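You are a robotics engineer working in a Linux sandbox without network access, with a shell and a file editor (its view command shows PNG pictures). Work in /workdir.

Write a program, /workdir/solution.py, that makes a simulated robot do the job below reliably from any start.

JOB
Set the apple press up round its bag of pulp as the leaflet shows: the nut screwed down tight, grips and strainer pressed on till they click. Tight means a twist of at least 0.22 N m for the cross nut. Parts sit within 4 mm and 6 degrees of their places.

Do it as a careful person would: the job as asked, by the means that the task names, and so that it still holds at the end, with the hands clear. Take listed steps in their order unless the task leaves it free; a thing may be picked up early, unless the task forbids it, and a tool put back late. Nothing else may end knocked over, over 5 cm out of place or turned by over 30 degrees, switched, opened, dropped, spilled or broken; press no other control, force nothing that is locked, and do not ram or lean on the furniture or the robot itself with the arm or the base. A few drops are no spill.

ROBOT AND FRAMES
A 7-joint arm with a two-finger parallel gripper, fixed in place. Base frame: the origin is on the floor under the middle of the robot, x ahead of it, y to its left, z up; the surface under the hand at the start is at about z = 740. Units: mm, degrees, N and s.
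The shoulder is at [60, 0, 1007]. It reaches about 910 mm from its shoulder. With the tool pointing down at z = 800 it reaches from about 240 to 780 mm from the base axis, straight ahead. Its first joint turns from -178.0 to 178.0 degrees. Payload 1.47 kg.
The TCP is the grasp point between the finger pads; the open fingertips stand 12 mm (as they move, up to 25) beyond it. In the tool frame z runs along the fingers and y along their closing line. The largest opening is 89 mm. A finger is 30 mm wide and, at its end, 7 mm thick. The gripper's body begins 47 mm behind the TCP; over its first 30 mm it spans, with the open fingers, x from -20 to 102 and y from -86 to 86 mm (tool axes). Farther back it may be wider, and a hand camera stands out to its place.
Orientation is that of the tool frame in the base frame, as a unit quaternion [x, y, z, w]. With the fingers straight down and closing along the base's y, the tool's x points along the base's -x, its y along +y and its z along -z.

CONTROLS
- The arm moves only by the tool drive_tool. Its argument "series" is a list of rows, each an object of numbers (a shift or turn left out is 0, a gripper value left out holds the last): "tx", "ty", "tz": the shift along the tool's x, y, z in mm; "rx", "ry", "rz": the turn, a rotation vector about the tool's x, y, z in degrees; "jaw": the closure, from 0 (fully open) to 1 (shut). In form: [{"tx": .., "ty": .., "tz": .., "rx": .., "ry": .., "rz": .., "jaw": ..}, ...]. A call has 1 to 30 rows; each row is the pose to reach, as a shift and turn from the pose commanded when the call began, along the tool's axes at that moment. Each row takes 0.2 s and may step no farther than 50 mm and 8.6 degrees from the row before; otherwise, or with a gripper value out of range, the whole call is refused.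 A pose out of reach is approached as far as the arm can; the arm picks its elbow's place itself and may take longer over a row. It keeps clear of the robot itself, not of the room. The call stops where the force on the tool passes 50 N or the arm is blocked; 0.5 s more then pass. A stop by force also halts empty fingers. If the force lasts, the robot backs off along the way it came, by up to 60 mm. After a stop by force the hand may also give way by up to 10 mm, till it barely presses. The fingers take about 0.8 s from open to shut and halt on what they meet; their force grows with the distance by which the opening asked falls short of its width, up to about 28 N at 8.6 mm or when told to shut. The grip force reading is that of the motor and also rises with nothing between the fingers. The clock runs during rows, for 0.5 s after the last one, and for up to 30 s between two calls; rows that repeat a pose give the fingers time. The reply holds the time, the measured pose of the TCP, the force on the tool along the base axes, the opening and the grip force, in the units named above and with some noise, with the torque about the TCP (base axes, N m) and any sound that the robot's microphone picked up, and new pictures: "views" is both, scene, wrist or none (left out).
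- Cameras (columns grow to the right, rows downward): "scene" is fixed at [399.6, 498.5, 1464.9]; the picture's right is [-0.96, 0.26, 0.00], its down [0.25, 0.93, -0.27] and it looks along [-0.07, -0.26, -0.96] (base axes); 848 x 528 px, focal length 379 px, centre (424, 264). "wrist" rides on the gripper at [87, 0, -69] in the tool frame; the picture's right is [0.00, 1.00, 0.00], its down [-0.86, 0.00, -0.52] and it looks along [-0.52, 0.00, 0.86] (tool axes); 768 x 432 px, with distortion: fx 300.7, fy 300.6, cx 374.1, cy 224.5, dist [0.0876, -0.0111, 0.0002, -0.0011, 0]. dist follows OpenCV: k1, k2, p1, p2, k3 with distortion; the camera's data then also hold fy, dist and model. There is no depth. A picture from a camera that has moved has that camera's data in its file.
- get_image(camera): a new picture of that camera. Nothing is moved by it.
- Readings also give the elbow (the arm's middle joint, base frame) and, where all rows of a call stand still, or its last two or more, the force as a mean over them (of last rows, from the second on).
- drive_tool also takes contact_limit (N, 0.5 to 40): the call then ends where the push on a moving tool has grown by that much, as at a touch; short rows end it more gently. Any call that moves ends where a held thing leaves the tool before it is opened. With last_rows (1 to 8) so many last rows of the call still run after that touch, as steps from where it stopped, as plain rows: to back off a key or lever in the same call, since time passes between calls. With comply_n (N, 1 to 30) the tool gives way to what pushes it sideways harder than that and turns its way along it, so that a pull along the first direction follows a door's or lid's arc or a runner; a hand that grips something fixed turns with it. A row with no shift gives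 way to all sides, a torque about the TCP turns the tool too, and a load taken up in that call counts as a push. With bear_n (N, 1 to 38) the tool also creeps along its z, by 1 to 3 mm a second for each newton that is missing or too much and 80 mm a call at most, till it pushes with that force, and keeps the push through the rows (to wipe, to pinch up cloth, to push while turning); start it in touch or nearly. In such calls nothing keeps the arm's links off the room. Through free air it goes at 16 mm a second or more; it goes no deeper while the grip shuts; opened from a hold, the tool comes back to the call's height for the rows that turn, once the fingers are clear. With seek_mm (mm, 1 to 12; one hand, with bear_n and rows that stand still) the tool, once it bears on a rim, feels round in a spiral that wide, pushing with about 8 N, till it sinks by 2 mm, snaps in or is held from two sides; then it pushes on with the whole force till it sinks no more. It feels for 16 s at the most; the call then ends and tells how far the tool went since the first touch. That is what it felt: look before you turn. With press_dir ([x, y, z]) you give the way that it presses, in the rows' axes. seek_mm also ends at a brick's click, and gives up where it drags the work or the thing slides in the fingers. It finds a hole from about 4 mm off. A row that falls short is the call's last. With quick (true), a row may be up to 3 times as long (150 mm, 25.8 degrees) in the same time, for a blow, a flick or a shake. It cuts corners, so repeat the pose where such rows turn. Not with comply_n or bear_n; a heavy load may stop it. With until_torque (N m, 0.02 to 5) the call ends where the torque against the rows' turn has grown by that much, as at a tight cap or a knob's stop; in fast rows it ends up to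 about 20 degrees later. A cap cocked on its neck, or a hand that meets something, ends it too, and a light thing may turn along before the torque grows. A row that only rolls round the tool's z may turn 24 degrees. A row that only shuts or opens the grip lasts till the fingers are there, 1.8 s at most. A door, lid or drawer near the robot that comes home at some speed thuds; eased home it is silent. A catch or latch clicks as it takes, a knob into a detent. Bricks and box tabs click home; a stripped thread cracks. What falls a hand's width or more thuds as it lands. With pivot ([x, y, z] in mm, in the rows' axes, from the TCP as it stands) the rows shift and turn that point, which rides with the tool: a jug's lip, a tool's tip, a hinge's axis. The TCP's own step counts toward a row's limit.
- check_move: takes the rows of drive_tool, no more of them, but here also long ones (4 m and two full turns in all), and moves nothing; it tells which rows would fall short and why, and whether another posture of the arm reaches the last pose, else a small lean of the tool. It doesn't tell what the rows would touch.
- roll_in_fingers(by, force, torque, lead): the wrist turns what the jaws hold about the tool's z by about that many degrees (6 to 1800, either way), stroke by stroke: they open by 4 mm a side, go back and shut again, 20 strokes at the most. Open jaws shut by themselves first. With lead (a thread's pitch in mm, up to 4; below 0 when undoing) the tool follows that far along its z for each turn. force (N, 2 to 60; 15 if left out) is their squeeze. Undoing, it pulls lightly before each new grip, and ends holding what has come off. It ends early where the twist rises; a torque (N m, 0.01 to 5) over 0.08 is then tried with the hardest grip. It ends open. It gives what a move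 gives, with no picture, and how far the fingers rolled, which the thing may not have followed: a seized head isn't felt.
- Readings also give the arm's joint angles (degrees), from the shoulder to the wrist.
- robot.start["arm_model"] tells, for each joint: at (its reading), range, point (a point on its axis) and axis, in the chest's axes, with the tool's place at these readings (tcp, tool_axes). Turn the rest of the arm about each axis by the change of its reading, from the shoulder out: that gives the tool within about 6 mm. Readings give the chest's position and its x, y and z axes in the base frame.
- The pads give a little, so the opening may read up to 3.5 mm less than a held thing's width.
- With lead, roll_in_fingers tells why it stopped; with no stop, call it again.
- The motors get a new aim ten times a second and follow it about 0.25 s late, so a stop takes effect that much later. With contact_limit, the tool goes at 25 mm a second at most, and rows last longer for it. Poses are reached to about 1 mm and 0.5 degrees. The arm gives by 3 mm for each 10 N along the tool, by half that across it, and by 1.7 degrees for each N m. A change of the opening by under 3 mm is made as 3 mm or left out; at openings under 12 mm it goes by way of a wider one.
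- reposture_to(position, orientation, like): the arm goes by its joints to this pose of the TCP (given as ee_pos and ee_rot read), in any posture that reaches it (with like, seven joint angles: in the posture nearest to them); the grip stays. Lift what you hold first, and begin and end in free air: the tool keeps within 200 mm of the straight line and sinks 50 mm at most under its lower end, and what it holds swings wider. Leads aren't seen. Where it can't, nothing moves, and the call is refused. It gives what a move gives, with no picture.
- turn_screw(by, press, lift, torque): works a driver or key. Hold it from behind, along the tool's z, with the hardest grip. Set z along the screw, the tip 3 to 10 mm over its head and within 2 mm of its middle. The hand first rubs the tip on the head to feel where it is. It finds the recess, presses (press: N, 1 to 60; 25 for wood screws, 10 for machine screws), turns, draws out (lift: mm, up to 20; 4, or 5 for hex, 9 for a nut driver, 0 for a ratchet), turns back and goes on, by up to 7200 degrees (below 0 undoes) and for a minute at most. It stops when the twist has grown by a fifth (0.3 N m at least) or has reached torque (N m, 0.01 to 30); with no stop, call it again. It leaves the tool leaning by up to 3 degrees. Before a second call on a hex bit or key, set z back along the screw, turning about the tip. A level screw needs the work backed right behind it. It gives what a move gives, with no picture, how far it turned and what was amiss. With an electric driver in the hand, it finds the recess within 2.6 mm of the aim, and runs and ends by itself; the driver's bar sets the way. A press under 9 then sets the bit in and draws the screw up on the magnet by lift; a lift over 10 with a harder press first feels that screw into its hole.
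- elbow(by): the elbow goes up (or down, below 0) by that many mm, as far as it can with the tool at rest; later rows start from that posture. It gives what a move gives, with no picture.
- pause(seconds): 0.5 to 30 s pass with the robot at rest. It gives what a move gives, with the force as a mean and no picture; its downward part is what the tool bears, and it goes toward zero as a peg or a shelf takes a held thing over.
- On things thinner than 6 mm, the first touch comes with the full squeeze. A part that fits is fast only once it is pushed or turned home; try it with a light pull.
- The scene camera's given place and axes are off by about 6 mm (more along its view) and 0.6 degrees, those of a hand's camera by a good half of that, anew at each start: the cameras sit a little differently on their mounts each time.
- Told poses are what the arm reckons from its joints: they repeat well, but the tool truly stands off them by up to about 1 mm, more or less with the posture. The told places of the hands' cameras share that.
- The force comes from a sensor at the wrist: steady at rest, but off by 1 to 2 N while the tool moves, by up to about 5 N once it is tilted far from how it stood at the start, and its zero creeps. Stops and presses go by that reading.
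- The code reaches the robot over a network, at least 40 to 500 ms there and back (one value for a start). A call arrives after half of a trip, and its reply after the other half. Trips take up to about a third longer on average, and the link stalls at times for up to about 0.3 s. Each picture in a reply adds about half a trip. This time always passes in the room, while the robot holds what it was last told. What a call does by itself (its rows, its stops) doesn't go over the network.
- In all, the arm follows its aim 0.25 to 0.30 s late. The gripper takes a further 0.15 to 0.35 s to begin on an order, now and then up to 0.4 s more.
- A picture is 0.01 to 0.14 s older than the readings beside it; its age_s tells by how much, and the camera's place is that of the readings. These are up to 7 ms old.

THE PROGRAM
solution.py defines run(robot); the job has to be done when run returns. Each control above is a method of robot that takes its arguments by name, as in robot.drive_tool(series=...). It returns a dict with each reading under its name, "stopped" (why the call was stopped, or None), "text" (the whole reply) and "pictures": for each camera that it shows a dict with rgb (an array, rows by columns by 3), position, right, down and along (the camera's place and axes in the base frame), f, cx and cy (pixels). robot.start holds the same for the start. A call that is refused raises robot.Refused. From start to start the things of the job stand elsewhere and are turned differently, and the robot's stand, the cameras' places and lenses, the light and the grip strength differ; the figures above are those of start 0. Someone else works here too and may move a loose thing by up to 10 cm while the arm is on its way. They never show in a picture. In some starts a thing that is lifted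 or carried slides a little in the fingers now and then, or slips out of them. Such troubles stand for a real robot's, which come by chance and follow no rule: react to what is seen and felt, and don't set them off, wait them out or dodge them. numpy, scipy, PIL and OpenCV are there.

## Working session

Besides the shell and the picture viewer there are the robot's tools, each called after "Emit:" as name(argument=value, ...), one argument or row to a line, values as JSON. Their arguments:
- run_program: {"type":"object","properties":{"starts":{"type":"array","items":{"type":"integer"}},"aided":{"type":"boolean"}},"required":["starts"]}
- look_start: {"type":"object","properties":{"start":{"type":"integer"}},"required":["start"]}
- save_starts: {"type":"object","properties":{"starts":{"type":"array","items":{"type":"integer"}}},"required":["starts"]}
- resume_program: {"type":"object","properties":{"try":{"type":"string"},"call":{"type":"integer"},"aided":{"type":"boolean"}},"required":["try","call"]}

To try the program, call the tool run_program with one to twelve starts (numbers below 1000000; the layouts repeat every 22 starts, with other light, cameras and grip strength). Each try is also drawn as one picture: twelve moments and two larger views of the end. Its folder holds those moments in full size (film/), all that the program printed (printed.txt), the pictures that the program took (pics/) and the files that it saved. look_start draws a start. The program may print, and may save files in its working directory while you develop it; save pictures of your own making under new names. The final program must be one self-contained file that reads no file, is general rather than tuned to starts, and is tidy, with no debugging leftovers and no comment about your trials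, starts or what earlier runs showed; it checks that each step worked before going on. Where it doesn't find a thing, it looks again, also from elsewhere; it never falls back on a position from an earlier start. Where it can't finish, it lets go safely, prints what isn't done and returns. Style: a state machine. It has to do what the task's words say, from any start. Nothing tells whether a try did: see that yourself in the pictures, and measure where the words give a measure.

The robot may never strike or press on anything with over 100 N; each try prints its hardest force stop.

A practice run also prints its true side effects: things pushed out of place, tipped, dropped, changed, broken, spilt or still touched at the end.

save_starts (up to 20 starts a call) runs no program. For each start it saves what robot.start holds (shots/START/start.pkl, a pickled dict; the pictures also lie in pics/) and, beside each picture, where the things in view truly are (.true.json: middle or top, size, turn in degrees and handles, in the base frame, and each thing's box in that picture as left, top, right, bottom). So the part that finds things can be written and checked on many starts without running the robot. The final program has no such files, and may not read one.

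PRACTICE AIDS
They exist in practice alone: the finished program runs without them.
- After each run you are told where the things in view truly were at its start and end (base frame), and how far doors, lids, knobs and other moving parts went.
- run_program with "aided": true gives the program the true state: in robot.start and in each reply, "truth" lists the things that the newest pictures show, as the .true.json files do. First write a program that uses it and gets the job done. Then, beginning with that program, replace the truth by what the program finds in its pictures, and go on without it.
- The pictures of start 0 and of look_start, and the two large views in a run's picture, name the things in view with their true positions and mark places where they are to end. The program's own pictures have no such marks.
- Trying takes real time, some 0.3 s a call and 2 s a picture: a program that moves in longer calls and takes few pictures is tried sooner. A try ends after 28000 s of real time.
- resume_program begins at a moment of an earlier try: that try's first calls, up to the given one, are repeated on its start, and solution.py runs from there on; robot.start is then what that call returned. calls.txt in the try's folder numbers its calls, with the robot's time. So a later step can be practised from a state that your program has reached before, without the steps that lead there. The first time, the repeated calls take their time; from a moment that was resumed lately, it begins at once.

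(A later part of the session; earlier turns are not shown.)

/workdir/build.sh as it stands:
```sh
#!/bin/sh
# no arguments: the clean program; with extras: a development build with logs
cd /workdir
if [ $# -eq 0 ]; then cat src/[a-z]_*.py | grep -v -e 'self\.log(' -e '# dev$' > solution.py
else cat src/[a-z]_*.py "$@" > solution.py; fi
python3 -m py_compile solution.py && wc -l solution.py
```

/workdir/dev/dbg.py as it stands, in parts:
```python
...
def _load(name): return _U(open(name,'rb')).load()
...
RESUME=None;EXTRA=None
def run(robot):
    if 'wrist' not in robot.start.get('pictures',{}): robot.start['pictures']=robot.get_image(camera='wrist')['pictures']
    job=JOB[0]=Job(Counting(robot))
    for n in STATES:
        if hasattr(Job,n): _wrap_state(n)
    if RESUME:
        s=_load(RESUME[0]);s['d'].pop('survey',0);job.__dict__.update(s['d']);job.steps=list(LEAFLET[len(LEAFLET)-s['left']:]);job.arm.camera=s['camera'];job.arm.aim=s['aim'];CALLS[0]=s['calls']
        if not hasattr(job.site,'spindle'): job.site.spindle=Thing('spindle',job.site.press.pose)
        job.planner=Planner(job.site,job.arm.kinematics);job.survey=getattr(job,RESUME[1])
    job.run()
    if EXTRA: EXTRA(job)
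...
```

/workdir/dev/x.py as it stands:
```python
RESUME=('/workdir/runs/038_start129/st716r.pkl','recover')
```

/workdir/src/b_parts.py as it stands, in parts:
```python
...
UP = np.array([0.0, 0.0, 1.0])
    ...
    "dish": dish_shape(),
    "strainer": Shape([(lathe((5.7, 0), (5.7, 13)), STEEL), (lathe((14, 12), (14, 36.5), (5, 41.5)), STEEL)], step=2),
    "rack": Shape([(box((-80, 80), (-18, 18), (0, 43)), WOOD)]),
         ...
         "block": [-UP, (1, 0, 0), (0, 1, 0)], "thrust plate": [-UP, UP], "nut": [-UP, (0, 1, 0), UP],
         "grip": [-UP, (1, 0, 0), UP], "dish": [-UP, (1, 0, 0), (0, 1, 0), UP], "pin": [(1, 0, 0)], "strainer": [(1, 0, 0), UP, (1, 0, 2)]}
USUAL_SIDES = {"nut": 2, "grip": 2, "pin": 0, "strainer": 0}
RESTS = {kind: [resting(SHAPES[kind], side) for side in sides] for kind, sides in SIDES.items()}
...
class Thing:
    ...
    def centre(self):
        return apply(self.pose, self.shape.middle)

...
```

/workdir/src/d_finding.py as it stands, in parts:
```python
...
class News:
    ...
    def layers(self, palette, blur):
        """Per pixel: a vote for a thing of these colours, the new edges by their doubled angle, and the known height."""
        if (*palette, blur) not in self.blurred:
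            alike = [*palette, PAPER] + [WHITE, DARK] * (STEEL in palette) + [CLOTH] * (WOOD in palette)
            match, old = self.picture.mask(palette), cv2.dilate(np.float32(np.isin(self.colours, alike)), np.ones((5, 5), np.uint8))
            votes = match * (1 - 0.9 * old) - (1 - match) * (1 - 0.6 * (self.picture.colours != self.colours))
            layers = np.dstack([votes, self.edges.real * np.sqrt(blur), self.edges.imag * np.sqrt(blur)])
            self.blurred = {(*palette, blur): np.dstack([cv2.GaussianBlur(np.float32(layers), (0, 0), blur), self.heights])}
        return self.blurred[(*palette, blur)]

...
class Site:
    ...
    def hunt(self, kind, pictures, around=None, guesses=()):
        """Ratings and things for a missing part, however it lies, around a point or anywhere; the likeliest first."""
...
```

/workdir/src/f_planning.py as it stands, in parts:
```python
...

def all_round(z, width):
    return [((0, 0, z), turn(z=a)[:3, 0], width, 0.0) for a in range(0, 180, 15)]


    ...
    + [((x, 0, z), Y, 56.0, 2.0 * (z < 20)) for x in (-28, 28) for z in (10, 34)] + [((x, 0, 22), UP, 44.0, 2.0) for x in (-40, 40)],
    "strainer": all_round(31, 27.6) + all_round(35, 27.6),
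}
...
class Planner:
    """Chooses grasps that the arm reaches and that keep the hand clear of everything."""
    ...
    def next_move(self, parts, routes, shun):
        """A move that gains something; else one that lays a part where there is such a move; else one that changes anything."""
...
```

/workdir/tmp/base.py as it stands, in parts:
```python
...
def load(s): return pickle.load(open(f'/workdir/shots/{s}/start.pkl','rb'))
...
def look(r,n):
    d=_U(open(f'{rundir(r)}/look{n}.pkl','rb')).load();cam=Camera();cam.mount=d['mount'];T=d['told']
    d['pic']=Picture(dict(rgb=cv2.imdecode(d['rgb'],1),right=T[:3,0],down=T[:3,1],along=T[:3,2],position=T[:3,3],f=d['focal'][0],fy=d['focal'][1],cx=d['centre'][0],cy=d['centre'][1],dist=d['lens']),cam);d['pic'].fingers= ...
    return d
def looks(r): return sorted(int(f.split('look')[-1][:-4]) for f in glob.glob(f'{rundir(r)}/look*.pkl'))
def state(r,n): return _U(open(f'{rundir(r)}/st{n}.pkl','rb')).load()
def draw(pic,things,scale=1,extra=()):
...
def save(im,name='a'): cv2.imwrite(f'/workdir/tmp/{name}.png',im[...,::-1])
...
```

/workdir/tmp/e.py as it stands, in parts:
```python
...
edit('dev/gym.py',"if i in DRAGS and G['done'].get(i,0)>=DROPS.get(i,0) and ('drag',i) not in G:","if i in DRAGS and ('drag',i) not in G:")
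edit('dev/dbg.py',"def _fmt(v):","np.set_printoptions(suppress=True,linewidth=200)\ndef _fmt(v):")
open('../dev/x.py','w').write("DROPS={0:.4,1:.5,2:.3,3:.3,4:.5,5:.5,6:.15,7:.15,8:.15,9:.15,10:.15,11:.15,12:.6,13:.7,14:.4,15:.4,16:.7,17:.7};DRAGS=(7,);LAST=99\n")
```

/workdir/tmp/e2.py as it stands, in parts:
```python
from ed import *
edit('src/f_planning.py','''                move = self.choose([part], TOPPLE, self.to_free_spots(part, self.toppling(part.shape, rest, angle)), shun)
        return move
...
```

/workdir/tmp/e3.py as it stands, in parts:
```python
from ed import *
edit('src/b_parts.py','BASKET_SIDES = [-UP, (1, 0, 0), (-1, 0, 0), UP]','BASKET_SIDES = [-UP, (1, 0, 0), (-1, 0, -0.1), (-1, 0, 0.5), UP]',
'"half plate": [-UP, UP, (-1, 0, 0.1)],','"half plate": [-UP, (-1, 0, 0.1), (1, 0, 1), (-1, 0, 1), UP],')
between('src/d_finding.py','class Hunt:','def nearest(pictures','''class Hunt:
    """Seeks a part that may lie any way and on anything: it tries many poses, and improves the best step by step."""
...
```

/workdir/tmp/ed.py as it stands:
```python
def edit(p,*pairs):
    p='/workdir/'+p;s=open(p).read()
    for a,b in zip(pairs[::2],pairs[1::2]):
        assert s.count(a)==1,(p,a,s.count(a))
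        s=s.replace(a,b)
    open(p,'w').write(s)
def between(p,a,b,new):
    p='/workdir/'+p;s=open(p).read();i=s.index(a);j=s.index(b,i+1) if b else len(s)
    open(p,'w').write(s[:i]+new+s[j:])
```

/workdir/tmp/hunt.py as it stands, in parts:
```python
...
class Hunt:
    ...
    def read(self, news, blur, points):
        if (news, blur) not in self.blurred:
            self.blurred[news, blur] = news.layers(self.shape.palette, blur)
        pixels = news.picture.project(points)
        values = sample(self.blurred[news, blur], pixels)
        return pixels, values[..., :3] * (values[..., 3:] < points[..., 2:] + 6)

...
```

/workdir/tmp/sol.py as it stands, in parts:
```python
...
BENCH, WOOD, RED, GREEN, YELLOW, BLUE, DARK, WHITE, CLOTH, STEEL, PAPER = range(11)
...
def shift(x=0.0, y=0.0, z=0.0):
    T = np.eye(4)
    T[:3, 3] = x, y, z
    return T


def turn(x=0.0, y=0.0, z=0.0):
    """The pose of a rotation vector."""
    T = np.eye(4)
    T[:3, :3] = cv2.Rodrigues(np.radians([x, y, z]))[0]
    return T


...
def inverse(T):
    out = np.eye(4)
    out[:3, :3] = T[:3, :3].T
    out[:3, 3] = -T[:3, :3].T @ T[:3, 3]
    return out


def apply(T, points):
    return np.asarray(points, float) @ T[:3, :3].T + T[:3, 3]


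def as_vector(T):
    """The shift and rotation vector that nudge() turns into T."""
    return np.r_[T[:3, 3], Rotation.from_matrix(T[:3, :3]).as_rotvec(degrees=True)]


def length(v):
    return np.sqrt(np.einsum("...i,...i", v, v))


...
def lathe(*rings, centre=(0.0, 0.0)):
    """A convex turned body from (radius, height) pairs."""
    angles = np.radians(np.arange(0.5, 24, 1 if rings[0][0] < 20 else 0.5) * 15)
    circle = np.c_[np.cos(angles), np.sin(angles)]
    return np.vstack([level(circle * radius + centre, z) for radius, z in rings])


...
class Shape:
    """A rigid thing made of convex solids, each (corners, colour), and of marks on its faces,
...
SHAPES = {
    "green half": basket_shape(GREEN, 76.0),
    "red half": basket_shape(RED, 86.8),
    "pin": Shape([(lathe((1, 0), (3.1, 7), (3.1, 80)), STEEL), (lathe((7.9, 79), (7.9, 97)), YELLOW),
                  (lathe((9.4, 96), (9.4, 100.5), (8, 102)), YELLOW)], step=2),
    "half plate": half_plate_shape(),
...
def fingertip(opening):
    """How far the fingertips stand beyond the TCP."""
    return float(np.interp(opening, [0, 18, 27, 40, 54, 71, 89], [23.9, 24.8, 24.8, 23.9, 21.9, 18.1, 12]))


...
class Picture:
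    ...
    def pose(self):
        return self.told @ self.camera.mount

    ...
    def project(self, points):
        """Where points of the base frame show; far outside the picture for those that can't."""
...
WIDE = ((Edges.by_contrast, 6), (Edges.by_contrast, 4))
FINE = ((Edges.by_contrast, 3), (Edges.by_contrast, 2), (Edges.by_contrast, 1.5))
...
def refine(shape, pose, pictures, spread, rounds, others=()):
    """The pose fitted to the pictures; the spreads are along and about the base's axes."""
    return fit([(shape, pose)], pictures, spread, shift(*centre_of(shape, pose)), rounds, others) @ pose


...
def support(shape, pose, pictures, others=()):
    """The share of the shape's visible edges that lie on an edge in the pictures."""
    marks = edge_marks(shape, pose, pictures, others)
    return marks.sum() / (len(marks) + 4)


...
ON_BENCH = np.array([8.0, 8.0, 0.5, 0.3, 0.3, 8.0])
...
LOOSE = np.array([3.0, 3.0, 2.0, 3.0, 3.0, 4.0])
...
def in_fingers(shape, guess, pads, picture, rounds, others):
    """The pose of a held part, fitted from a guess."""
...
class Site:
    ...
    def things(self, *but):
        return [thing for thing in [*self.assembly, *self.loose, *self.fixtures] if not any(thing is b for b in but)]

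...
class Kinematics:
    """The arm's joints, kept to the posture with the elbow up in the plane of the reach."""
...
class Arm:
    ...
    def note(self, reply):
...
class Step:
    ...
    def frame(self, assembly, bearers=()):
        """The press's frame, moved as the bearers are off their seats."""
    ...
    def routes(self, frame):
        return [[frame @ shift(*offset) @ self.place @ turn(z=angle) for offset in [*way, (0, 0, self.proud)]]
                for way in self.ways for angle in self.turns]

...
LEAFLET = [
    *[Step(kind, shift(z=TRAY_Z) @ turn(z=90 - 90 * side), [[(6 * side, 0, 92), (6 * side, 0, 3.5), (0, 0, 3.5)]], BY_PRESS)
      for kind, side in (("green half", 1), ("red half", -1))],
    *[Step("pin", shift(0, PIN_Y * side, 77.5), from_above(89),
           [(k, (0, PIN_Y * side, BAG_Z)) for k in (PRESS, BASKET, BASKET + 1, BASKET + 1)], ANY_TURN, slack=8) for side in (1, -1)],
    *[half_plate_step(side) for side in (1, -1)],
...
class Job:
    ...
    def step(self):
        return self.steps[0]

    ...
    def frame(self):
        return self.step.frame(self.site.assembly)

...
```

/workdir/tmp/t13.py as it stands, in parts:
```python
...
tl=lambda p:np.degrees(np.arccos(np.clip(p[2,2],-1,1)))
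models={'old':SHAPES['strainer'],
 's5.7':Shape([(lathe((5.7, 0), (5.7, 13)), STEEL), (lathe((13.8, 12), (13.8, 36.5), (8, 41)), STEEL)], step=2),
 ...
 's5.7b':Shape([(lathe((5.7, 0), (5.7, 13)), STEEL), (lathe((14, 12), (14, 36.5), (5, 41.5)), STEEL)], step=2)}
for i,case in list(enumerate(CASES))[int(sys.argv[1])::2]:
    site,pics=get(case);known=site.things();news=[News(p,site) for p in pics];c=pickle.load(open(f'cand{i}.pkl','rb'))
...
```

View /workdir/tmp/a.png

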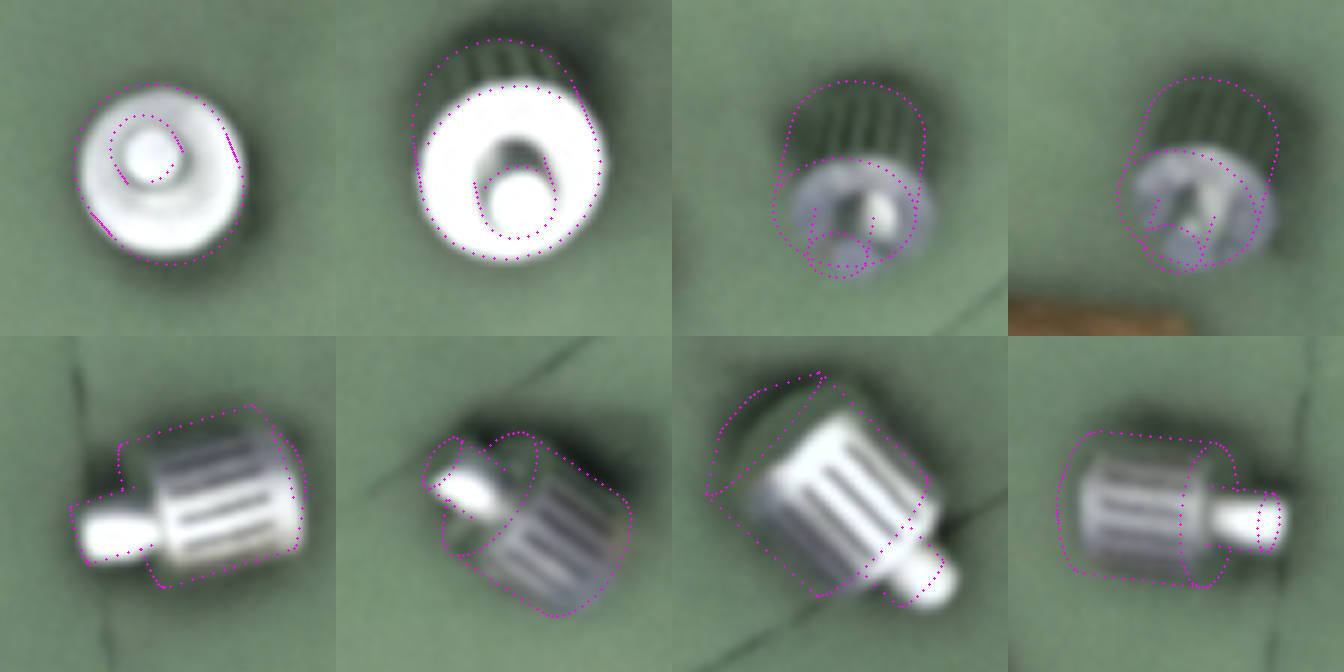

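```bash
cd /workdir/tmp && cat > t16.py <<'E'
from base import *
for r in ('038_start129','039_start129'):
    d=look(r,727);print(r,as_vector(inverse(d['tool'])@d['told']))
old=Shape([(lathe((6.6, 0), (6.6, 13)), STEEL), (lathe((13.8, 12), (13.8, 36.5), (8, 41)), STEEL)], step=2);new=SHAPES['strainer']
for r in sorted(glob.glob('/workdir/runs/038_*')):
    if '129' in r: continue
    L=open(r+'/log.txt').read().split('\n');k=max(i for i,l in enumerate(L) if l.startswith('   plan strainer'))
    st=None;out=[]
    for l in L[k:]:
        if l and l[0]!=' ': st=l.split()[0]
        if l.startswith('      look'):
            d=look(r[-12:],int(l.split()[1]));site=d['site'];pic=d['pic'];part=d['held'] or [t for t in site.loose if t.kind=='strainer'][0]
            others=[(s,d['drift']@p) for s,p in site.things(part)];res=[]
            for S in (old,new):
                if d['held']:
                    tool=d['tool'];pads=tool@shift(z=fingertip(27.6)-8);g=tool@d['hold'];p=in_fingers(S,g,pads,pic,WIDE+FINE,others)
                else:
                    g=d['drift']@part.pose;p=refine(S,g,[pic],LOOSE if st!='approach' else ON_BENCH,WIDE[1:]+FINE,others)
                res.append((support(S,p,[pic],others),p))
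            out.append(f'{st[:4]} {res[0][0]:.2f}/{res[1][0]:.2f} {(res[1][1]-res[0][1])[:3,3].round(1)}')
    print(r[-3:],*out)
E
OMP_NUM_THREADS=1 python3 t16.py
```

```text
038_start129 [ 86.96  -1.1  -69.27 -24.43 -24.35  87.51]
039_start129 [ 86.83   0.94 -69.29 -24.37 -24.31  87.54]
124 appr 0.73/0.71 [ 0.2 -0.3 -0. ] lift 0.74/0.67 [-0.4 -0.5 -0.4] line 0.73/0.67 [ 0.5  0.3 -0.6] insp 0.83/0.79 [-0.2 -0.2 -0.7] pres 0.81/0.69 [ 0.3 -0.5 -0.5] insp 0.85/0.79 [ 0.   0.1 -0.7]
125 appr 0.63/0.52 [-1.5 -0.1  0. ] lift 0.67/0.54 [-0.1 -0.1 -0.3] line 0.49/0.50 [-0.   0.1 -0.2] line 0.60/0.60 [ 0.2  0.4 -0.3] insp 0.77/0.76 [-0.  -0.2 -0.5] pres 0.75/0.69 [ 0.5 -0.  -0.5] insp 0.68/0.68 [-0.2 -0.  -0.4]
126 appr 0.65/0.65 [-0.1  0.1 -0. ] lift 0.68/0.65 [-0.4 -0.8 -0.4] line 0.67/0.61 [ 0.2 -0.3 -0.4] lowe 0.57/0.58 [ 0.4 -0.3 -0.4] insp 0.80/0.71 [-0.8 -0.1 -0.4] pres 0.85/0.79 [-0.2  0.1 -0.9] insp 0.73/0.64 [-1.  -0.2 -0.4]
127 appr 0.71/0.68 [ 0.3 -0.1 -0. ] lift 0.69/0.67 [-0.4 -0.6 -0.4] line 0.74/0.68 [ 0.5  0.4 -0.5] lowe 0.70/0.67 [ 0.2  0.2 -0.3] insp 0.81/0.79 [-0.2 -0.4 -0.7] pres 0.77/0.78 [-0.1 -0.8 -0.6] insp 0.76/0.78 [-0.2 -0.3 -0.9]
128 appr 0.72/0.71 [-0.1  0.1 -0. ] lift 0.63/0.70 [-0.5 -0.6 -0.5] line 0.72/0.70 [ 0.5  0.4 -0.5] lowe 0.61/0.59 [-0.4  0.2  0.2] insp 0.76/0.74 [-0.  -0.1 -0.5] pres 0.70/0.72 [-0.1 -0.6 -0.4] insp 0.75/0.71 [-0.3 -0.5 -0.4]
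130 appr 0.82/0.69 [0.2 0.3 0. ] lift 0.70/0.63 [-0.3 -0.6 -0.3] line 0.67/0.64 [ 0.3 -0.2 -0.4] insp 0.81/0.71 [-0.7  0.1 -0.6] pres 0.83/0.74 [-0.1  0.  -0.8] insp 0.81/0.69 [-0.4 -0.2 -0.6]
131 appr 0.73/0.71 [-0.   0.3 -0. ] lift 0.70/0.70 [-0.7 -0.5 -0.5] line 0.75/0.66 [ 0.4 -0.1 -0.4] insp 0.83/0.72 [-0.9 -0.1 -0.5] pres 0.81/0.75 [-0.9 -0.1 -0.5] insp 0.79/0.73 [-0.6 -0.  -0.7]
132 appr 0.69/0.60 [-0.3  0.2  0. ] lift 0.71/0.62 [ 0.  -0.4 -0.4] line 0.63/0.57 [-0.2 -0.1 -0.2] insp 0.76/0.67 [-0.4 -0.4 -0.5] pres 0.82/0.75 [-0.2  0.5 -0.3] insp 0.78/0.71 [-0.2 -0.2 -0.6]
133 appr 0.74/0.66 [-0.3  0.1  0. ] lift 0.73/0.70 [ 0.  -0.5 -0.4] line 0.74/0.72 [-0.1  0.4 -0.5] insp 0.75/0.75 [-0.2  0.3 -0.2] pres 0.80/0.76 [ 0.4 -0.1 -0.3] insp 0.77/0.76 [-0.5 -0.4 -0.4]
```

```bash
cd /workdir/tmp && cat > models.py <<'E'
from base import *
def mk(stem,*body): return Shape([(lathe((stem, 0), (stem, 13)), STEEL), (lathe(*body), STEEL)], step=2)
models={'V1':mk(5.6,(13.8, 12), (13.8, 36.5), (8, 41)),
'V2':mk(5.6,(13.8, 12), (13.8, 36), (11.8,38.3),(5, 41.3)),
'V3':mk(5.6,(13.8, 12), (13.8, 36.5), (12.5,38),(5, 41))}
E
python3 - <<'E'
s=open('t13.py').read();i=s.index("models={");j=s.index("for i,case");open('t13.py','w').write(s[:i]+"from models import models\n"+s[j:])
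s=open('t16.py').read()
s=s.replace("for S in (old,new):","for S in (old,*models.values()):").replace("old=Shape","from models import models\nold=Shape").replace("out.append(f'{st[:4]} {res[0][0]:.2f}/{res[1][0]:.2f} {(res[1][1]-res[0][1])[:3,3].round(1)}')","A.append([x[0] for x in res]);B.append([length((x[1]-res[0][1])[:3,3]) for x in res])").replace("    print(r[-3:],*out)","print(np.mean(A,0),np.min(A,0),np.mean(B,0),np.max(B,0))").replace("from base import *","from base import *\nA=[];B=[]")
open('t16.py','w').write(s)
E
export OMP_NUM_THREADS=1; python3 t13.py 0 > o0.txt & python3 t13.py 1 > o1.txt; wait; cat o0.txt o1.txt; python3 t16.py
```

```text
035_start114 0.0 | V1 rt 0.73/0.56 g 1.59/0.18 x51.82 | V2 rt 0.74/0.56 g 1.51/0.19 x46.12 | V3 rt 0.73/0.55 g 1.69/0.16 x51.53
035_start115 149.0 | V1 rt 0.61/0.53 g 1.62/1.11 x2.74 | V2 rt 0.61/0.53 g 1.69/1.31 x2.52 | V3 rt 0.60/0.53 g 1.64/1.31 x2.45
035_start117 91.0 | V1 rt 0.54/0.52 g 1.47/0.23 x2.23 | V2 rt 0.54/0.51 g 1.50/0.46 x1.91 | V3 rt 0.55/0.52 g 1.52/0.52 x1.87
035_start119 91.0 | V1 rt 0.58/0.49 g 1.49/0.92 x1.97 | V2 rt 0.59/0.49 g 1.60/1.08 x1.96 | V3 rt 0.58/0.49 g 1.58/0.98 x2.04
035_start120 91.0 | V1 rt 0.59/0.48 g 1.57/1.42 x1.80 | V2 rt 0.60/0.48 g 1.63/1.50 x1.83 | V3 rt 0.60/0.48 g 1.59/1.64 x1.68
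035_start123 91.0 | V1 rt 0.53/0.47 g 1.63/1.08 x2.49 | V2 rt 0.54/0.45 g 1.62/1.12 x2.76 | V3 rt 0.54/0.44 g 1.74/0.93 x3.89
038_start129 180 | V1 rt 0.64/0.47 g 1.77/1.05 x3.58 | V2 rt 0.64/0.48 g 1.86/1.16 x3.48 | V3 rt 0.64/0.48 g 1.88/1.30 x3.26
038_start129 180 | V1 rt 0.66/0.47 g 1.73/1.12 x3.78 | V2 rt 0.66/0.48 g 1.85/1.23 x3.75 | V3 rt 0.66/0.48 g 1.83/1.39 x3.27
035_start115 149.0 | V1 rt 0.60/0.55 g 1.72/1.23 x2.18 | V2 rt 0.60/0.55 g 1.81/1.44 x2.05 | V3 rt 0.59/0.55 g 1.74/1.41 x1.97
035_start117 91.0 | V1 rt 0.52/0.44 g 1.83/1.08 x1.96 | V2 rt 0.51/0.45 g 1.88/1.07 x1.88 | V3 rt 0.52/0.44 g 1.86/1.17 x1.83
035_start119 91.0 | V1 rt 0.54/0.50 g 1.90/1.02 x1.82 | V2 rt 0.55/0.50 g 1.90/1.11 x1.76 | V3 rt 0.55/0.50 g 1.91/1.18 x1.62
035_start120 91.0 | V1 rt 0.59/0.53 g 1.78/1.12 x1.63 | V2 rt 0.63/0.53 g 1.85/1.20 x2.00 | V3 rt 0.62/0.53 g 1.86/1.30 x1.89
035_start121 91.0 | V1 rt 0.55/0.53 g 1.63/0.95 x1.77 | V2 rt 0.56/0.53 g 1.72/1.05 x1.76 | V3 rt 0.56/0.53 g 1.67/1.06 x1.76
038_start129 180 | V1 rt 0.65/0.42 g 1.72/1.11 x5.87 | V2 rt 0.66/0.43 g 1.80/1.17 x5.50 | V3 rt 0.65/0.42 g 1.83/1.34 x5.16
038_start129 180 | V1 rt 0.66/0.48 g 1.77/1.11 x3.51 | V2 rt 0.66/0.49 g 1.88/1.21 x3.56 | V3 rt 0.66/0.49 g 1.84/1.36 x3.12
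038_start129 [ 86.96  -1.1  -69.27 -24.43 -24.35  87.51]
039_start129 [ 86.83   0.94 -69.29 -24.37 -24.31  87.54]
[0.73 0.74 0.74 0.74] [0.49 0.5  0.45 0.48] [0.   0.1  0.36 0.18] [0.   0.79 1.   0.96]
```

```bash
cd /workdir/tmp && python3 - <<'E'
from ed import *
edit('src/b_parts.py','''[(lathe((5.7, 0), (5.7, 13)), STEEL), (lathe((14, 12), (14, 36.5), (5, 41.5)), STEEL)]''','''[(lathe((5.6, 0), (5.6, 13)), STEEL), (lathe((13.8, 12), (13.8, 36.5), (8, 41)), STEEL)]''','UP, (1, 0, 2)]','UP, (3, 0, 4)]')
edit('src/f_planning.py','''def all_round(z, width):
    return [((0, 0, z), turn(z=a)[:3, 0], width, 0.0) for a in range(0, 180, 15)]''','''def all_round(z, width, cost=0.0):
    return [((0, 0, z), turn(z=a)[:3, 0], width, cost) for a in range(0, 180, 15)]''','all_round(31, 27.6) + all_round(35, 27.6)','all_round(31, 27.6) + all_round(35, 27.6) + all_round(19, 27.6, 1.5)')
edit('dev/dbg.py',"""robot.start['pictures']=robot.get_image(camera='wrist')['pictures']""","""
        robot.pause(seconds=0.5);robot.start.update(robot.drive_tool(series=[{'tz':0.0}],views='wrist'))""")
E
cat > t17.py <<'E'
from base import *
s=state('039_start129',735);site=s['d']['site'];K=Kinematics(load(19));P=Planner(site,K);step=LEAFLET[17]
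print(K.shoulder)
part=[t for t in site.loose if t.kind=='strainer'][0]
for xy in ((579,4),(499,-94),(200,-300),(650,-300)):
  for rest in RESTS['strainer']:
    part.pose=shift(*xy,site.bench_z)@turn(z=xy[0]*7)@rest;t=time.time()
    m=P.next_move([part],step.routes(step.frame(site.assembly)),[])
    print(xy,rest[2,2].round(2),m and (m.purpose,round(getattr(m,'cost',0),2),apply(m.tool,[0,0,fingertip(m.width)]),m.route[-1][2,2].round(2)),round(time.time()-t),flush=True)
E
OMP_NUM_THREADS=1 timeout 560 python3 t17.py
```

```text
[  60.1     0.12 1007.  ]
(579, 4) 0.0 ('fit it', np.float64(5.27), array([ 6.49, -0.  , 41.15]), np.float64(1.0)) 3
(579, 4) -1.0 ('shift it on the bench', np.float64(4.77), array([ 3.46, -0.  , 21.  ]), np.float64(0.0)) 34
(579, 4) -0.79 ('shift it on the bench', np.float64(2.58), array([-0.99,  0.  , 42.27]), np.float64(0.0)) 41
(499, -94) 0.0 ('fit it', np.float64(5.03), array([ 6.49, -0.  , 41.15]), np.float64(1.0)) 3
(499, -94) -1.0 ('let it topple', np.float64(3.32), array([ 4.  , -0.  , 25.93]), np.float64(-0.34)) 109
(499, -94) -0.79 ('shift it on the bench', np.float64(1.8), array([ 3.46, -0.  , 33.  ]), np.float64(0.0)) 33
(200, -300) 0.0 ('fit it', np.float64(7.34), array([ 6.49, -0.  , 41.15]), np.float64(1.0)) 2
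(200, -300) -1.0 ('let it topple', np.float64(4.2), array([-5.94, -1.59, 25.49]), np.float64(-0.34)) 112
(200, -300) -0.79 ('shift it on the bench', np.float64(2.86), array([-0.99,  0.  , 42.27]), np.float64(0.0)) 40
(650, -300) 0.0 ('shift it on the bench', np.float64(0.8), array([ 8., -0., 35.]), np.float64(0.0)) 9
(650, -300) -1.0 ('let it topple', np.float64(3.93), array([-7.18,  0.  , 36.33]), np.float64(-0.34)) 116
(650, -300) -0.79 ('shift it on the bench', np.float64(2.0), array([-0.99,  0.  , 42.27]), np.float64(0.0)) 31
```

```bash
cd /workdir && ./build.sh dev/dbg.py dev/x.py
```

```text
2662 solution.py
```

Emit:
resume_program(
  try="038_start129",
  call=716,
)

```text
start 129: the program ran to its end; ended at 2826 s after 420 calls; force stops 0; side effects: none; picture: runs/040_start129/film.png
truly, at the start (base frame, mm): half plate middle [190.0, -496.0, 758.0], turned -140.0 degrees; half plate middle [311.0, -548.0, 758.0], turned -115.0 degrees; press block middle [234.0, -183.0, 752.0], turned 59.0 degrees; press block middle [153.0, -325.0, 752.0], turned -63.0 degrees; press block middle [117.0, -396.0, 752.0], turned -43.0 degrees; press block middle [74.0, -434.0, 752.0], turned -54.0 degrees; press block middle [22.0, -485.0, 752.0], turned -53.0 degrees; press block middle [-90.0, -518.0, 752.0], turned 43.0 degrees; thrust plate middle [138.0, -693.0, 753.0], turned -109.0 degrees; blue juice dish middle [553.0, -188.0, 762.0], turned -53.0 degrees; green basket half middle [732.0, -227.0, 792.0], turned 64.0 degrees; red basket half middle [728.0, 83.0, 792.0], turned -44.0 degrees; basket pin middle [694.0, -11.0, 795.0], turned -135.0 degrees; basket pin middle [733.0, -49.0, 795.0], turned -135.0 degrees; cross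 nut middle [474.0, -65.0, 755.0], turned 5.0 degrees; outlet strainer middle [656.0, 27.0, 791.0], turned -135.0 degrees
truly, at the end (base frame, mm): half plate middle [386.0, -318.0, 908.0], turned 46.0 degrees; half plate middle [439.0, -370.0, 908.0], turned -135.0 degrees; press block middle [440.0, -316.0, 962.0], turned -45.0 degrees; press block middle [386.0, -316.0, 946.0], turned -135.0 degrees; press block middle [440.0, -370.0, 946.0], turned 45.0 degrees; press block middle [386.0, -370.0, 962.0], turned -45.0 degrees; press block middle [386.0, -370.0, 930.0], turned -44.0 degrees; press block middle [440.0, -317.0, 930.0], turned 135.0 degrees; thrust plate middle [413.0, -344.0, 987.0], turned -30.0 degrees; blue juice dish middle [297.0, -228.0, 762.0], turned 45.0 degrees; green basket half middle [440.0, -371.0, 862.0], turned -135.0 degrees; red basket half middle [387.0, -318.0, 862.0], turned 45.0 degrees; basket pin middle [483.0, -274.0, 868.0], turned -74.0 degrees; basket pin middle [343.0, -415.0, 868.0], turned 150.0 degrees; cross nut middle [412.0, -344.0, 1020.0], turned -104.0 degrees; outlet strainer middle [550.0, 0.0, 760.0], turned 10.0 degrees
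strainer: it doesn't go into its place
strainer: it isn't seen in the fingers
strainer: it left the fingers
strainer: it isn't seen in the fingers
strainer: it left the fingers
strainer: no grasp fits
strainer: it isn't seen in the fingers
Not done: strainer
```

```bash
cd /workdir && grep -v '^      look' runs/040_start129/log.txt | cut -c1-200
```

```text
recover #716 t0 w4
set_aside #718 t1541 w6
carry #718 t1541 w7
   low way 37
line_up #723 t1551 w17
   hold 0.42 0 [-0.61 0.49 -0.08 -0.60 -0.26 -0.01]
lower #727 t1555 w23
   lowered 0 4.21 True [0.00 0.00]
   hold 0.59 0.05 [-0.9 1.1 4.5 -1.3 -0.1 -0.1]
   hold 0.70 0.03 [-1.2 1.3 4.8 -1.5 0.1 -0.1]
   lowered 1 9.86 True [0.00 0.00]
   TROUBLE it doesn't go into its place
recover #737 t1577 w46
put_back #739 t1580 w49
   low way 18
release #743 t1588 w57
search #746 t1592 w60
   hunt strainer [656.1 24.8 758.8] [657.  26. 799.] [-0.13  0.07 -0.99] [100.95   0.5  174.53   1.92  38.8    0.02] [657.  26. 799.] [-0.13  0.07 -0.99] [ 94.93   0.51 174.77   1.93  38.75   0.  ]
   searched []
plan #762 t1622 w136
   plan strainer shift it on the bench 5.48 [657.0 25.6 799.0] [-4.9 0.0 26.5] [0.50 0.87]
approach #762 t1622 w229
   seen 0.47 [0.1 -1.8 0.0]
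grasp #767 t1662 w253
   grasp 27.60 27.60 [-0.69 -0.18 -0.15 0.17 -0.02 0.02] [0.9 1.8 1.6]
lift #771 t1668 w257
   lifted 27.60 [-0.30 0.20 0.00] [-0.05 -0.11 -0.02]
   hold 0.26 0 [-0.39 -0.05 0.33 -0.05 0.22 0.08]
   TROUBLE it isn't seen in the fingers
recover #774 t1672 w261
put_back #776 t1675 w264
   low way 18
release #780 t1681 w269
search #783 t1686 w272
   hunt strainer [656.8 24.2 758.8] [657.  26. 789.] [ 0.02 -0.05  1.  ] [110.94   0.6  125.29   2.09  29.36   0.02] [657.  26. 789.] [ 0.02 -0.05  1.  ] [103.2    0.6  123.93   2.1   29.4    0.  ]
   searched []
plan #799 t1716 w347
   plan strainer fit it 1.82 [657.2 25.6 788.9] [0.0 0.0 27.0] [-0.00 -1.00]
approach #799 t1716 w354
   seen 0.59 [-2.2 -0.5 -0.0]
grasp #804 t1757 w376
   grasp 27.30 27.60 [0.1 -0.8 -1.0 0.0 0.1 0.0] [0.1 2.4 1.3]
lift #808 t1763 w380
   lifted 27.30 [-0.10 0.00 -0.20] [-0.02 -0.05 -0.01]
   hold 0.38 0 [-0.46 0.44 0.63 -0.51 -0.41 -0.00]
carry #811 t1767 w385
   low way 78
      STOP drive_tool: stopped in row 5: the held thing left the tool; the commanded pose is now the measured one
   TROUBLE it left the fingers
recover #814 t1774 w392
search #817 t1779 w395
   hunt strainer [560.6 -91.1 758.8] [ 614. -145.  759.] [-0.  0. -1.] [143.07   0.48 232.71   2.28  -0.1    0.02] [ 614. -146.  759.] [-0. -0. -1.] [142.29   0.48 235.15   2.22  -0.11   0.02]
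   searched []
plan #833 t1807 w480
   plan strainer let it topple 3.19 [614.2 -145.4 759.2] [5.1 -0.0 25.1] [-0.64 0.77]
approach #833 t1807 w578
   seen 0.64 [0.39 -0.37 0.00]
grasp #838 t1846 w601
   grasp 27.60 27.60 [0.07 -0.46 0.13 0.10 0.04 -0.09] [-0.30 0.30 0.40]
lift #843 t1854 w606
   lifted 24.80 [-0.10 0.10 -0.10] [-0.04 -0.07 -0.01]
      STOP drive_tool: stopped in row 1: the held thing left the tool; the commanded pose is now the measured one
   hold 0.18 0.03 [1.8 0.1 1.4 0.1 -0.1 0.1]
   TROUBLE it isn't seen in the fingers
recover #846 t1858 w610
search #849 t1863 w613
   hunt strainer [615.1 -145.9 758.8] [ 579. -157.  752.] [-1. -0. -0.] [117.57   0.45 197.45   2.48  -0.08   0.02] [ 579. -157.  752.] [-1. -0. -0.] [114.81   0.45 195.88   2.48  -0.07   0.02]
   searched []
plan #865 t1895 w719
   plan strainer shift it on the bench 0.64 [578.7 -156.7 752.4] [8.0 -0.0 35.0] [1.00 -0.00]
approach #865 t1895 w724
   seen 0.57 [0.5 -2.6 -0.0]
grasp #870 t1936 w746
   grasp 27.30 27.60 [-0.22 -0.11 -0.37 0.02 -0.10 -0.03] [-0.40 0.30 0.20]
lift #875 t1944 w750
   lifted 27.30 [-0.50 0.20 -0.40] [-0.06 -0.15 -0.02]
   hold 0.39 0 [0.30 0.14 -0.37 0.00 -0.48 -0.22]
carry #878 t1948 w755
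   low way 36
      STOP drive_tool: stopped in row 11: the held thing left the tool; the commanded pose is now the measured one
   TROUBLE it left the fingers
recover #881 t1956 w762
search #884 t1961 w765
   hunt strainer [472.6 -0.8 758.8] [552.  -1. 763.] [ 0.03  0.04 -1.  ] [ 59.05   0.39 174.68   2.02   3.76   0.  ] [549.   2. 758.] [ 0.09 -0.09  0.99] [ 56.14   0.4  144.04   2.37  -1.49   0.  ]
   hint [ 153. -859.  752.] [15.02  0.33 95.32  1.07 -0.02  0.02] [ 171. -845.  750.] [12.56  0.34 99.76  1.12 -3.06  0.  ] [ 159. -861.  757.] [10.73  0.31 75.7   1.29  0.44  0.  ]
   hunt strainer [475.5 -440.1 758.8] [ 428. -591.  753.] [-0.46  0.84  0.28] [11.86  0.4  91.22  0.61 -1.02  0.  ] [ 429. -590.  754.] [-0.45  0.8   0.39] [  8.51   0.4  104.86   0.32  -0.88   0.  ]
   hint [ 154. -862.  752.] [14.16  0.34 90.64  1.03  0.01  0.02] [ 174. -846.  760.] [  8.77   0.37 100.61   0.43   3.44   0.  ] [ 172. -846.  758.] [  8.08   0.37 100.09   0.4    1.25   0.  ]
   hunt strainer [383.5 -315.0 1035.0] [ 280. -207.  757.] [ 0.17 -0.87  0.47] [ 41.38   0.49 105.56   1.41   1.64   0.  ] [ 283. -202.  752.] [ 0.26 -0.97  0.  ] [ 31.     0.42 115.69   1.21  -0.    
   searched []
plan #962 t2215 w1292
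   plan strainer drag it 0 [279.9 -206.7 756.6] [2.7 -13.4 36.5] [-0.67 -0.74]
approach #962 t2215 w1322
   seen 0.39 [0.10 -0.22 0.00]
search #966 t2256 w1345
   hunt strainer [279.9 -206.7 758.8] [ 327. -235.  761.] [ 0.38 -0.06  0.92] [ 4.95  0.36 42.13  0.7   1.43  0.  ] [ 325. -234.  761.] [-0.07 -0.46  0.88] [ 4.93  0.34 47.19  0.73  1.46  0.  ]
   hint [ 154. -862.  752.] [12.1   0.32 82.43  1.05 -0.    0.02] [ 172. -849.  755.] [ 10.42   0.37 101.35   0.54  -0.33   0.  ] [ 167. -844.  759.] [  9.75   0.37 100.06   0.51   3.27   0.  ]
   hunt strainer [487.4 -417.6 758.8] [ 371. -648.  758.] [ 0.54 -0.09  0.84] [ 2.52  0.33 71.73  0.13 -0.63  0.  ] [ 372. -646.  758.] [ 0.32 -0.22  0.92] [ 2.42  0.31 69.03  0.19 -1.94  0.  ]
   hint [ 193. -822.  754.] [15.3   0.37 86.06  1.07 -0.02  0.  ] [ 193. -823.  751.] [13.41  0.36 83.31  1.1  -1.67  0.  ] [ 194. -827.  752.] [11.92  0.36 77.3   1.01 -0.6   0.  ]
   hunt strainer [383.5 -315.0 1035.0] [ 275. -211.  754.] [-0.23 -0.88  0.41] [33.35  0.47 89.93  1.5  -0.73  0.  ] [ 273. -211.  755.] [-0.45  0.84  0.29] [28.6   0.42 86.96  1.67  0.19  0.  ]
   searched []
plan #1043 t2508 w1867
   TROUBLE no grasp fits
recover #1043 t2508 w1943
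search #1045 t2542 w1961
   hunt strainer [274.7 -210.7 758.8] [ 356. -284.  843.] [ 0.08 -0.27  0.96] [10.51  0.38 81.79  0.62 83.43  0.02] [ 356. -284.  844.] [ 0.08 -0.27  0.96] [ 9.12  0.37 79.51  0.63 83.51  0.  ]
   hint [ 171. -845.  750.] [11.15  0.31 95.45  1.25 -2.89  0.  ] [ 153. -859.  752.] [10.52  0.3  79.92  1.07 -0.04  0.02] [ 151. -860.  760.] [ 7.95  0.28 80.14  0.89 -0.04  0.02]
   hunt strainer [656.5 23.8 758.8] [552.   3. 761.] [ 0.05 -0.33  0.94] [112.11   0.51 179.2    2.18   1.3    0.  ] [552.   3. 761.] [ 0.27 -0.2   0.94] [108.6    0.51 178.16   2.1    1.3    0.  ]
   searched []
plan #1094 t2696 w2264
   plan strainer fit it 2.12 [552.2 3.3 761.3] [0.0 0.0 27.0] [-0.00 -1.00]
approach #1094 t2696 w2267
   seen 0.47 [0.41 0.69 -0.01]
grasp #1099 t2738 w2290
   grasp 27.60 27.60 [0.57 -0.22 -0.05 -0.02 -0.11 -0.07] [-0.60 0.50 0.30]
lift #1104 t2746 w2295
   lifted 27.60 [-0.40 0.30 -0.40] [-0.06 -0.07 0.00]
   hold 0.26 0.06 [0.1 0.2 -0.1 -0.1 -19.8 -0.0]
   TROUBLE it isn't seen in the fingers
recover #1107 t2749 w2300
put_back #1109 t2752 w2302
   low way 18
release #1113 t2760 w2309
search #1116 t2765 w2313
   hunt strainer [552.3 4.4 758.8] [550.   1. 760.] [0.13 0.05 0.99] [ 82.18   0.48 149.21   2.2   -0.05   0.  ] [550.   1. 759.] [-0.15 -0.05  0.99] [ 80.61   0.47 149.69   2.23  -0.59   0.  ]
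   searched []
plan #1132 t2793 w2390
give_up #1132 t2793 w2390
```

```bash
cd /workdir/tmp && cat > t18.py <<'E'
from base import *
for r,n in (('038_start129',727),('039_start129',727),('040_start129',looks('040_start129')[3])):
    d=look(r,n);print(r,as_vector(inverse(d['tool'])@d['told']))
r='040_start129';L=looks(r);rows=[]
for last,c in ((962,[280,-207,757]),(1094,[550,0,760]),(1132,[550,0,760])):
    ims=[]
    for n in [n for n in L if n<=last][-4:]:
        pic=look(r,n)['pic'];p=pic.project(np.array(c,float)).astype(int);x0,y0=np.maximum(p-42,0)
        im=draw(pic,[],4)[y0*4:(y0+84)*4,x0*4:(x0+84)*4];ims.append(np.pad(im,((0,336-im.shape[0]),(0,336-im.shape[1]),(0,0))))
    rows.append(np.hstack(ims))
save(np.vstack(rows))
E
OMP_NUM_THREADS=1 python3 t18.py
```

```text
038_start129 [ 86.96  -1.1  -69.27 -24.43 -24.35  87.51]
039_start129 [ 86.83   0.94 -69.29 -24.37 -24.31  87.54]
040_start129 [ 86.97   0.93 -69.33 -24.38 -24.39  87.45]
```

View /workdir/tmp/a.png

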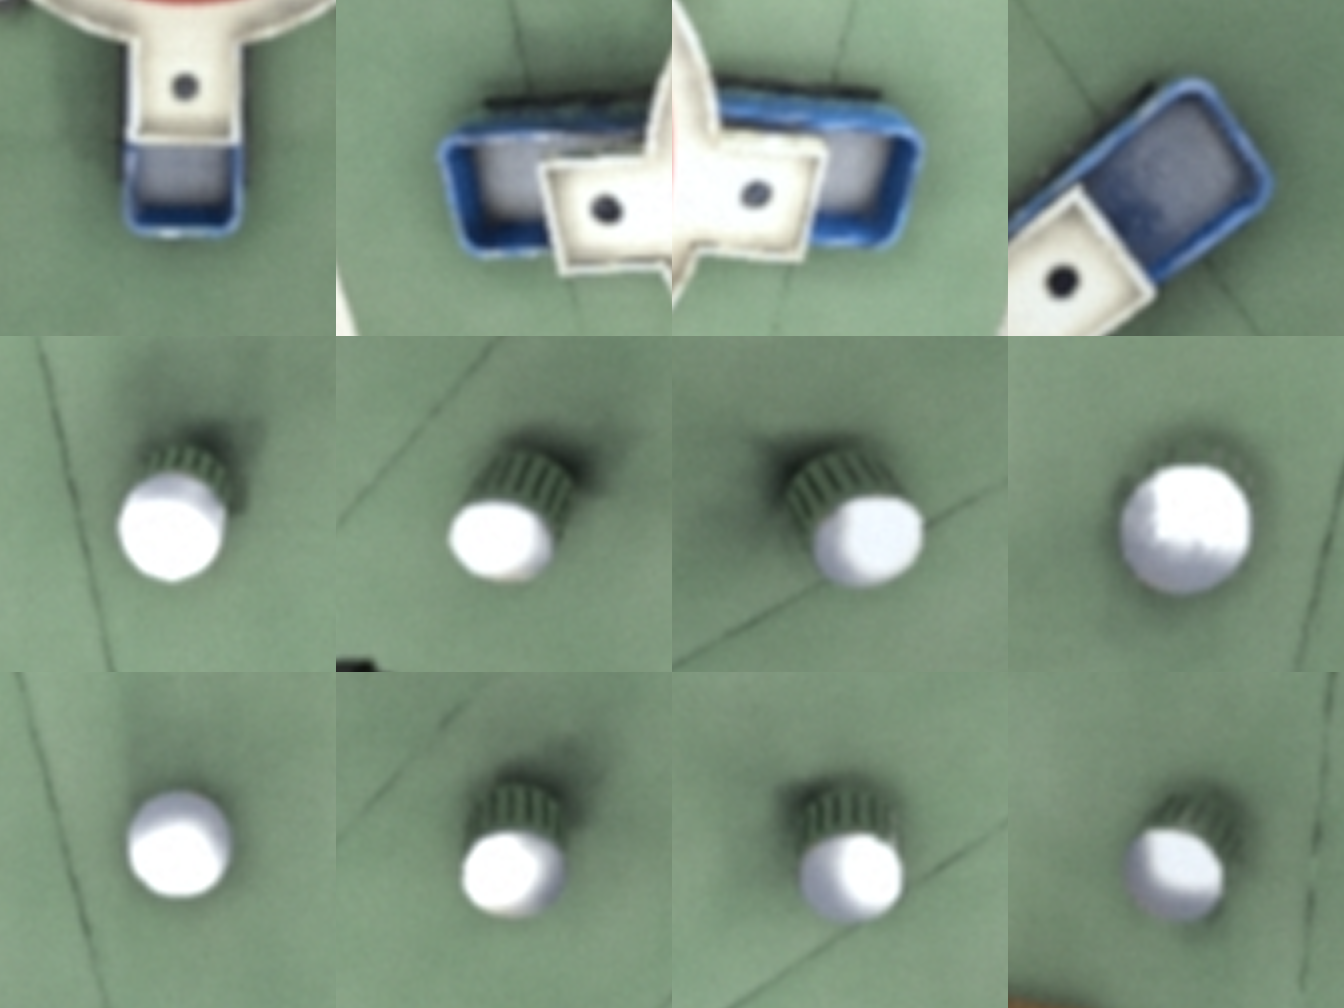

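```bash
cd /workdir/tmp && python3 - <<'E'
from ed import *
edit('src/b_parts.py','"pin": [(1, 0, 0)], "strainer": [(1, 0, 0), UP, (3, 0, 4)]}','"pin": [(1, 0, 0)],\n         "strainer": [(1, 0, 0), UP, (3, 0, 4), -UP]}')
edit('src/d_finding.py','[WHITE, DARK] * (STEEL in palette) + [CLOTH]','[WHITE, DARK, BLUE] * (STEEL in palette) + [CLOTH]')
edit('dev/dbg.py',"""        if not hasattr(job.site,'spindle')""","""        import glob;d=_load(sorted(glob.glob(os.path.dirname(RESUME[0])+'/look*.pkl'))[0]);job.arm.camera_at=inverse(d['tool'])@d['told']
        if not hasattr(job.site,'spindle')""")
E
cat > t19.py <<'E'
from base import *
tl=lambda t:np.degrees(np.arccos(np.clip(t.pose[2,2],-1,1)))
r='038_start129';L=looks(r)
for last,c in ((765,[383,-315,1035]),(1011,[315,-245,1035]),(1031,[281,-213,758]),(1059,[318,-233,1035]))[int(sys.argv[1])::2]:
    ds=[look(r,n) for n in [n for n in L if n<=last][-4:]];site=ds[-1]['site'];site.loose=[]
    print(last,*['\n    %s %.0f %s'%(t.centre.round(),tl(t),t.note.round(2)) for _,t in site.hunt('strainer',[d['pic'] for d in ds],np.array(c,float))[:3]],flush=True)
E
export OMP_NUM_THREADS=1; python3 t19.py 0 > o0.txt & python3 t19.py 1 > o1.txt; wait; cat o0.txt o1.txt
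```

```text
765 
    [ 426. -583.  762.] 28 [ 18.68   0.46 174.14   0.3    2.04   0.  ] 
    [ 425. -583.  761.] 29 [ 16.43   0.43 164.68   0.33   1.08   0.  ] 
    [ 432. -589.  764.] 155 [ 10.15   0.38 159.74   0.24   3.3    0.  ]
1031 
    [ 341. -320.  833.] 22 [ 8.6   0.43 61.95  0.57 73.44  0.  ] 
    [ 345. -319.  828.] 165 [ 7.38  0.44 43.64  0.67 67.15  0.  ] 
    [ 343. -316.  834.] 157 [ 6.04  0.38 64.08  0.46 73.13  0.  ]
1011 
    [  64. -268.  753.] 90 [ 2.62  0.26 94.52  0.15  0.04  0.02] 
    [  56. -270.  753.] 90 [ 2.62  0.28 84.97  0.15  0.04  0.02] 
    [  59. -274.  752.] 90 [ 2.5   0.26 89.92  0.17 -0.    0.02]
1059 
    [  88. -238.  752.] 90 [ 2.57  0.24 96.93  0.2  -0.02  0.02] 
    [  88. -238.  752.] 90 [ 2.54  0.24 97.31  0.19 -0.01  0.02] 
    [  59. -268.  753.] 90 [ 2.    0.23 83.79  0.2   0.01  0.02]
```

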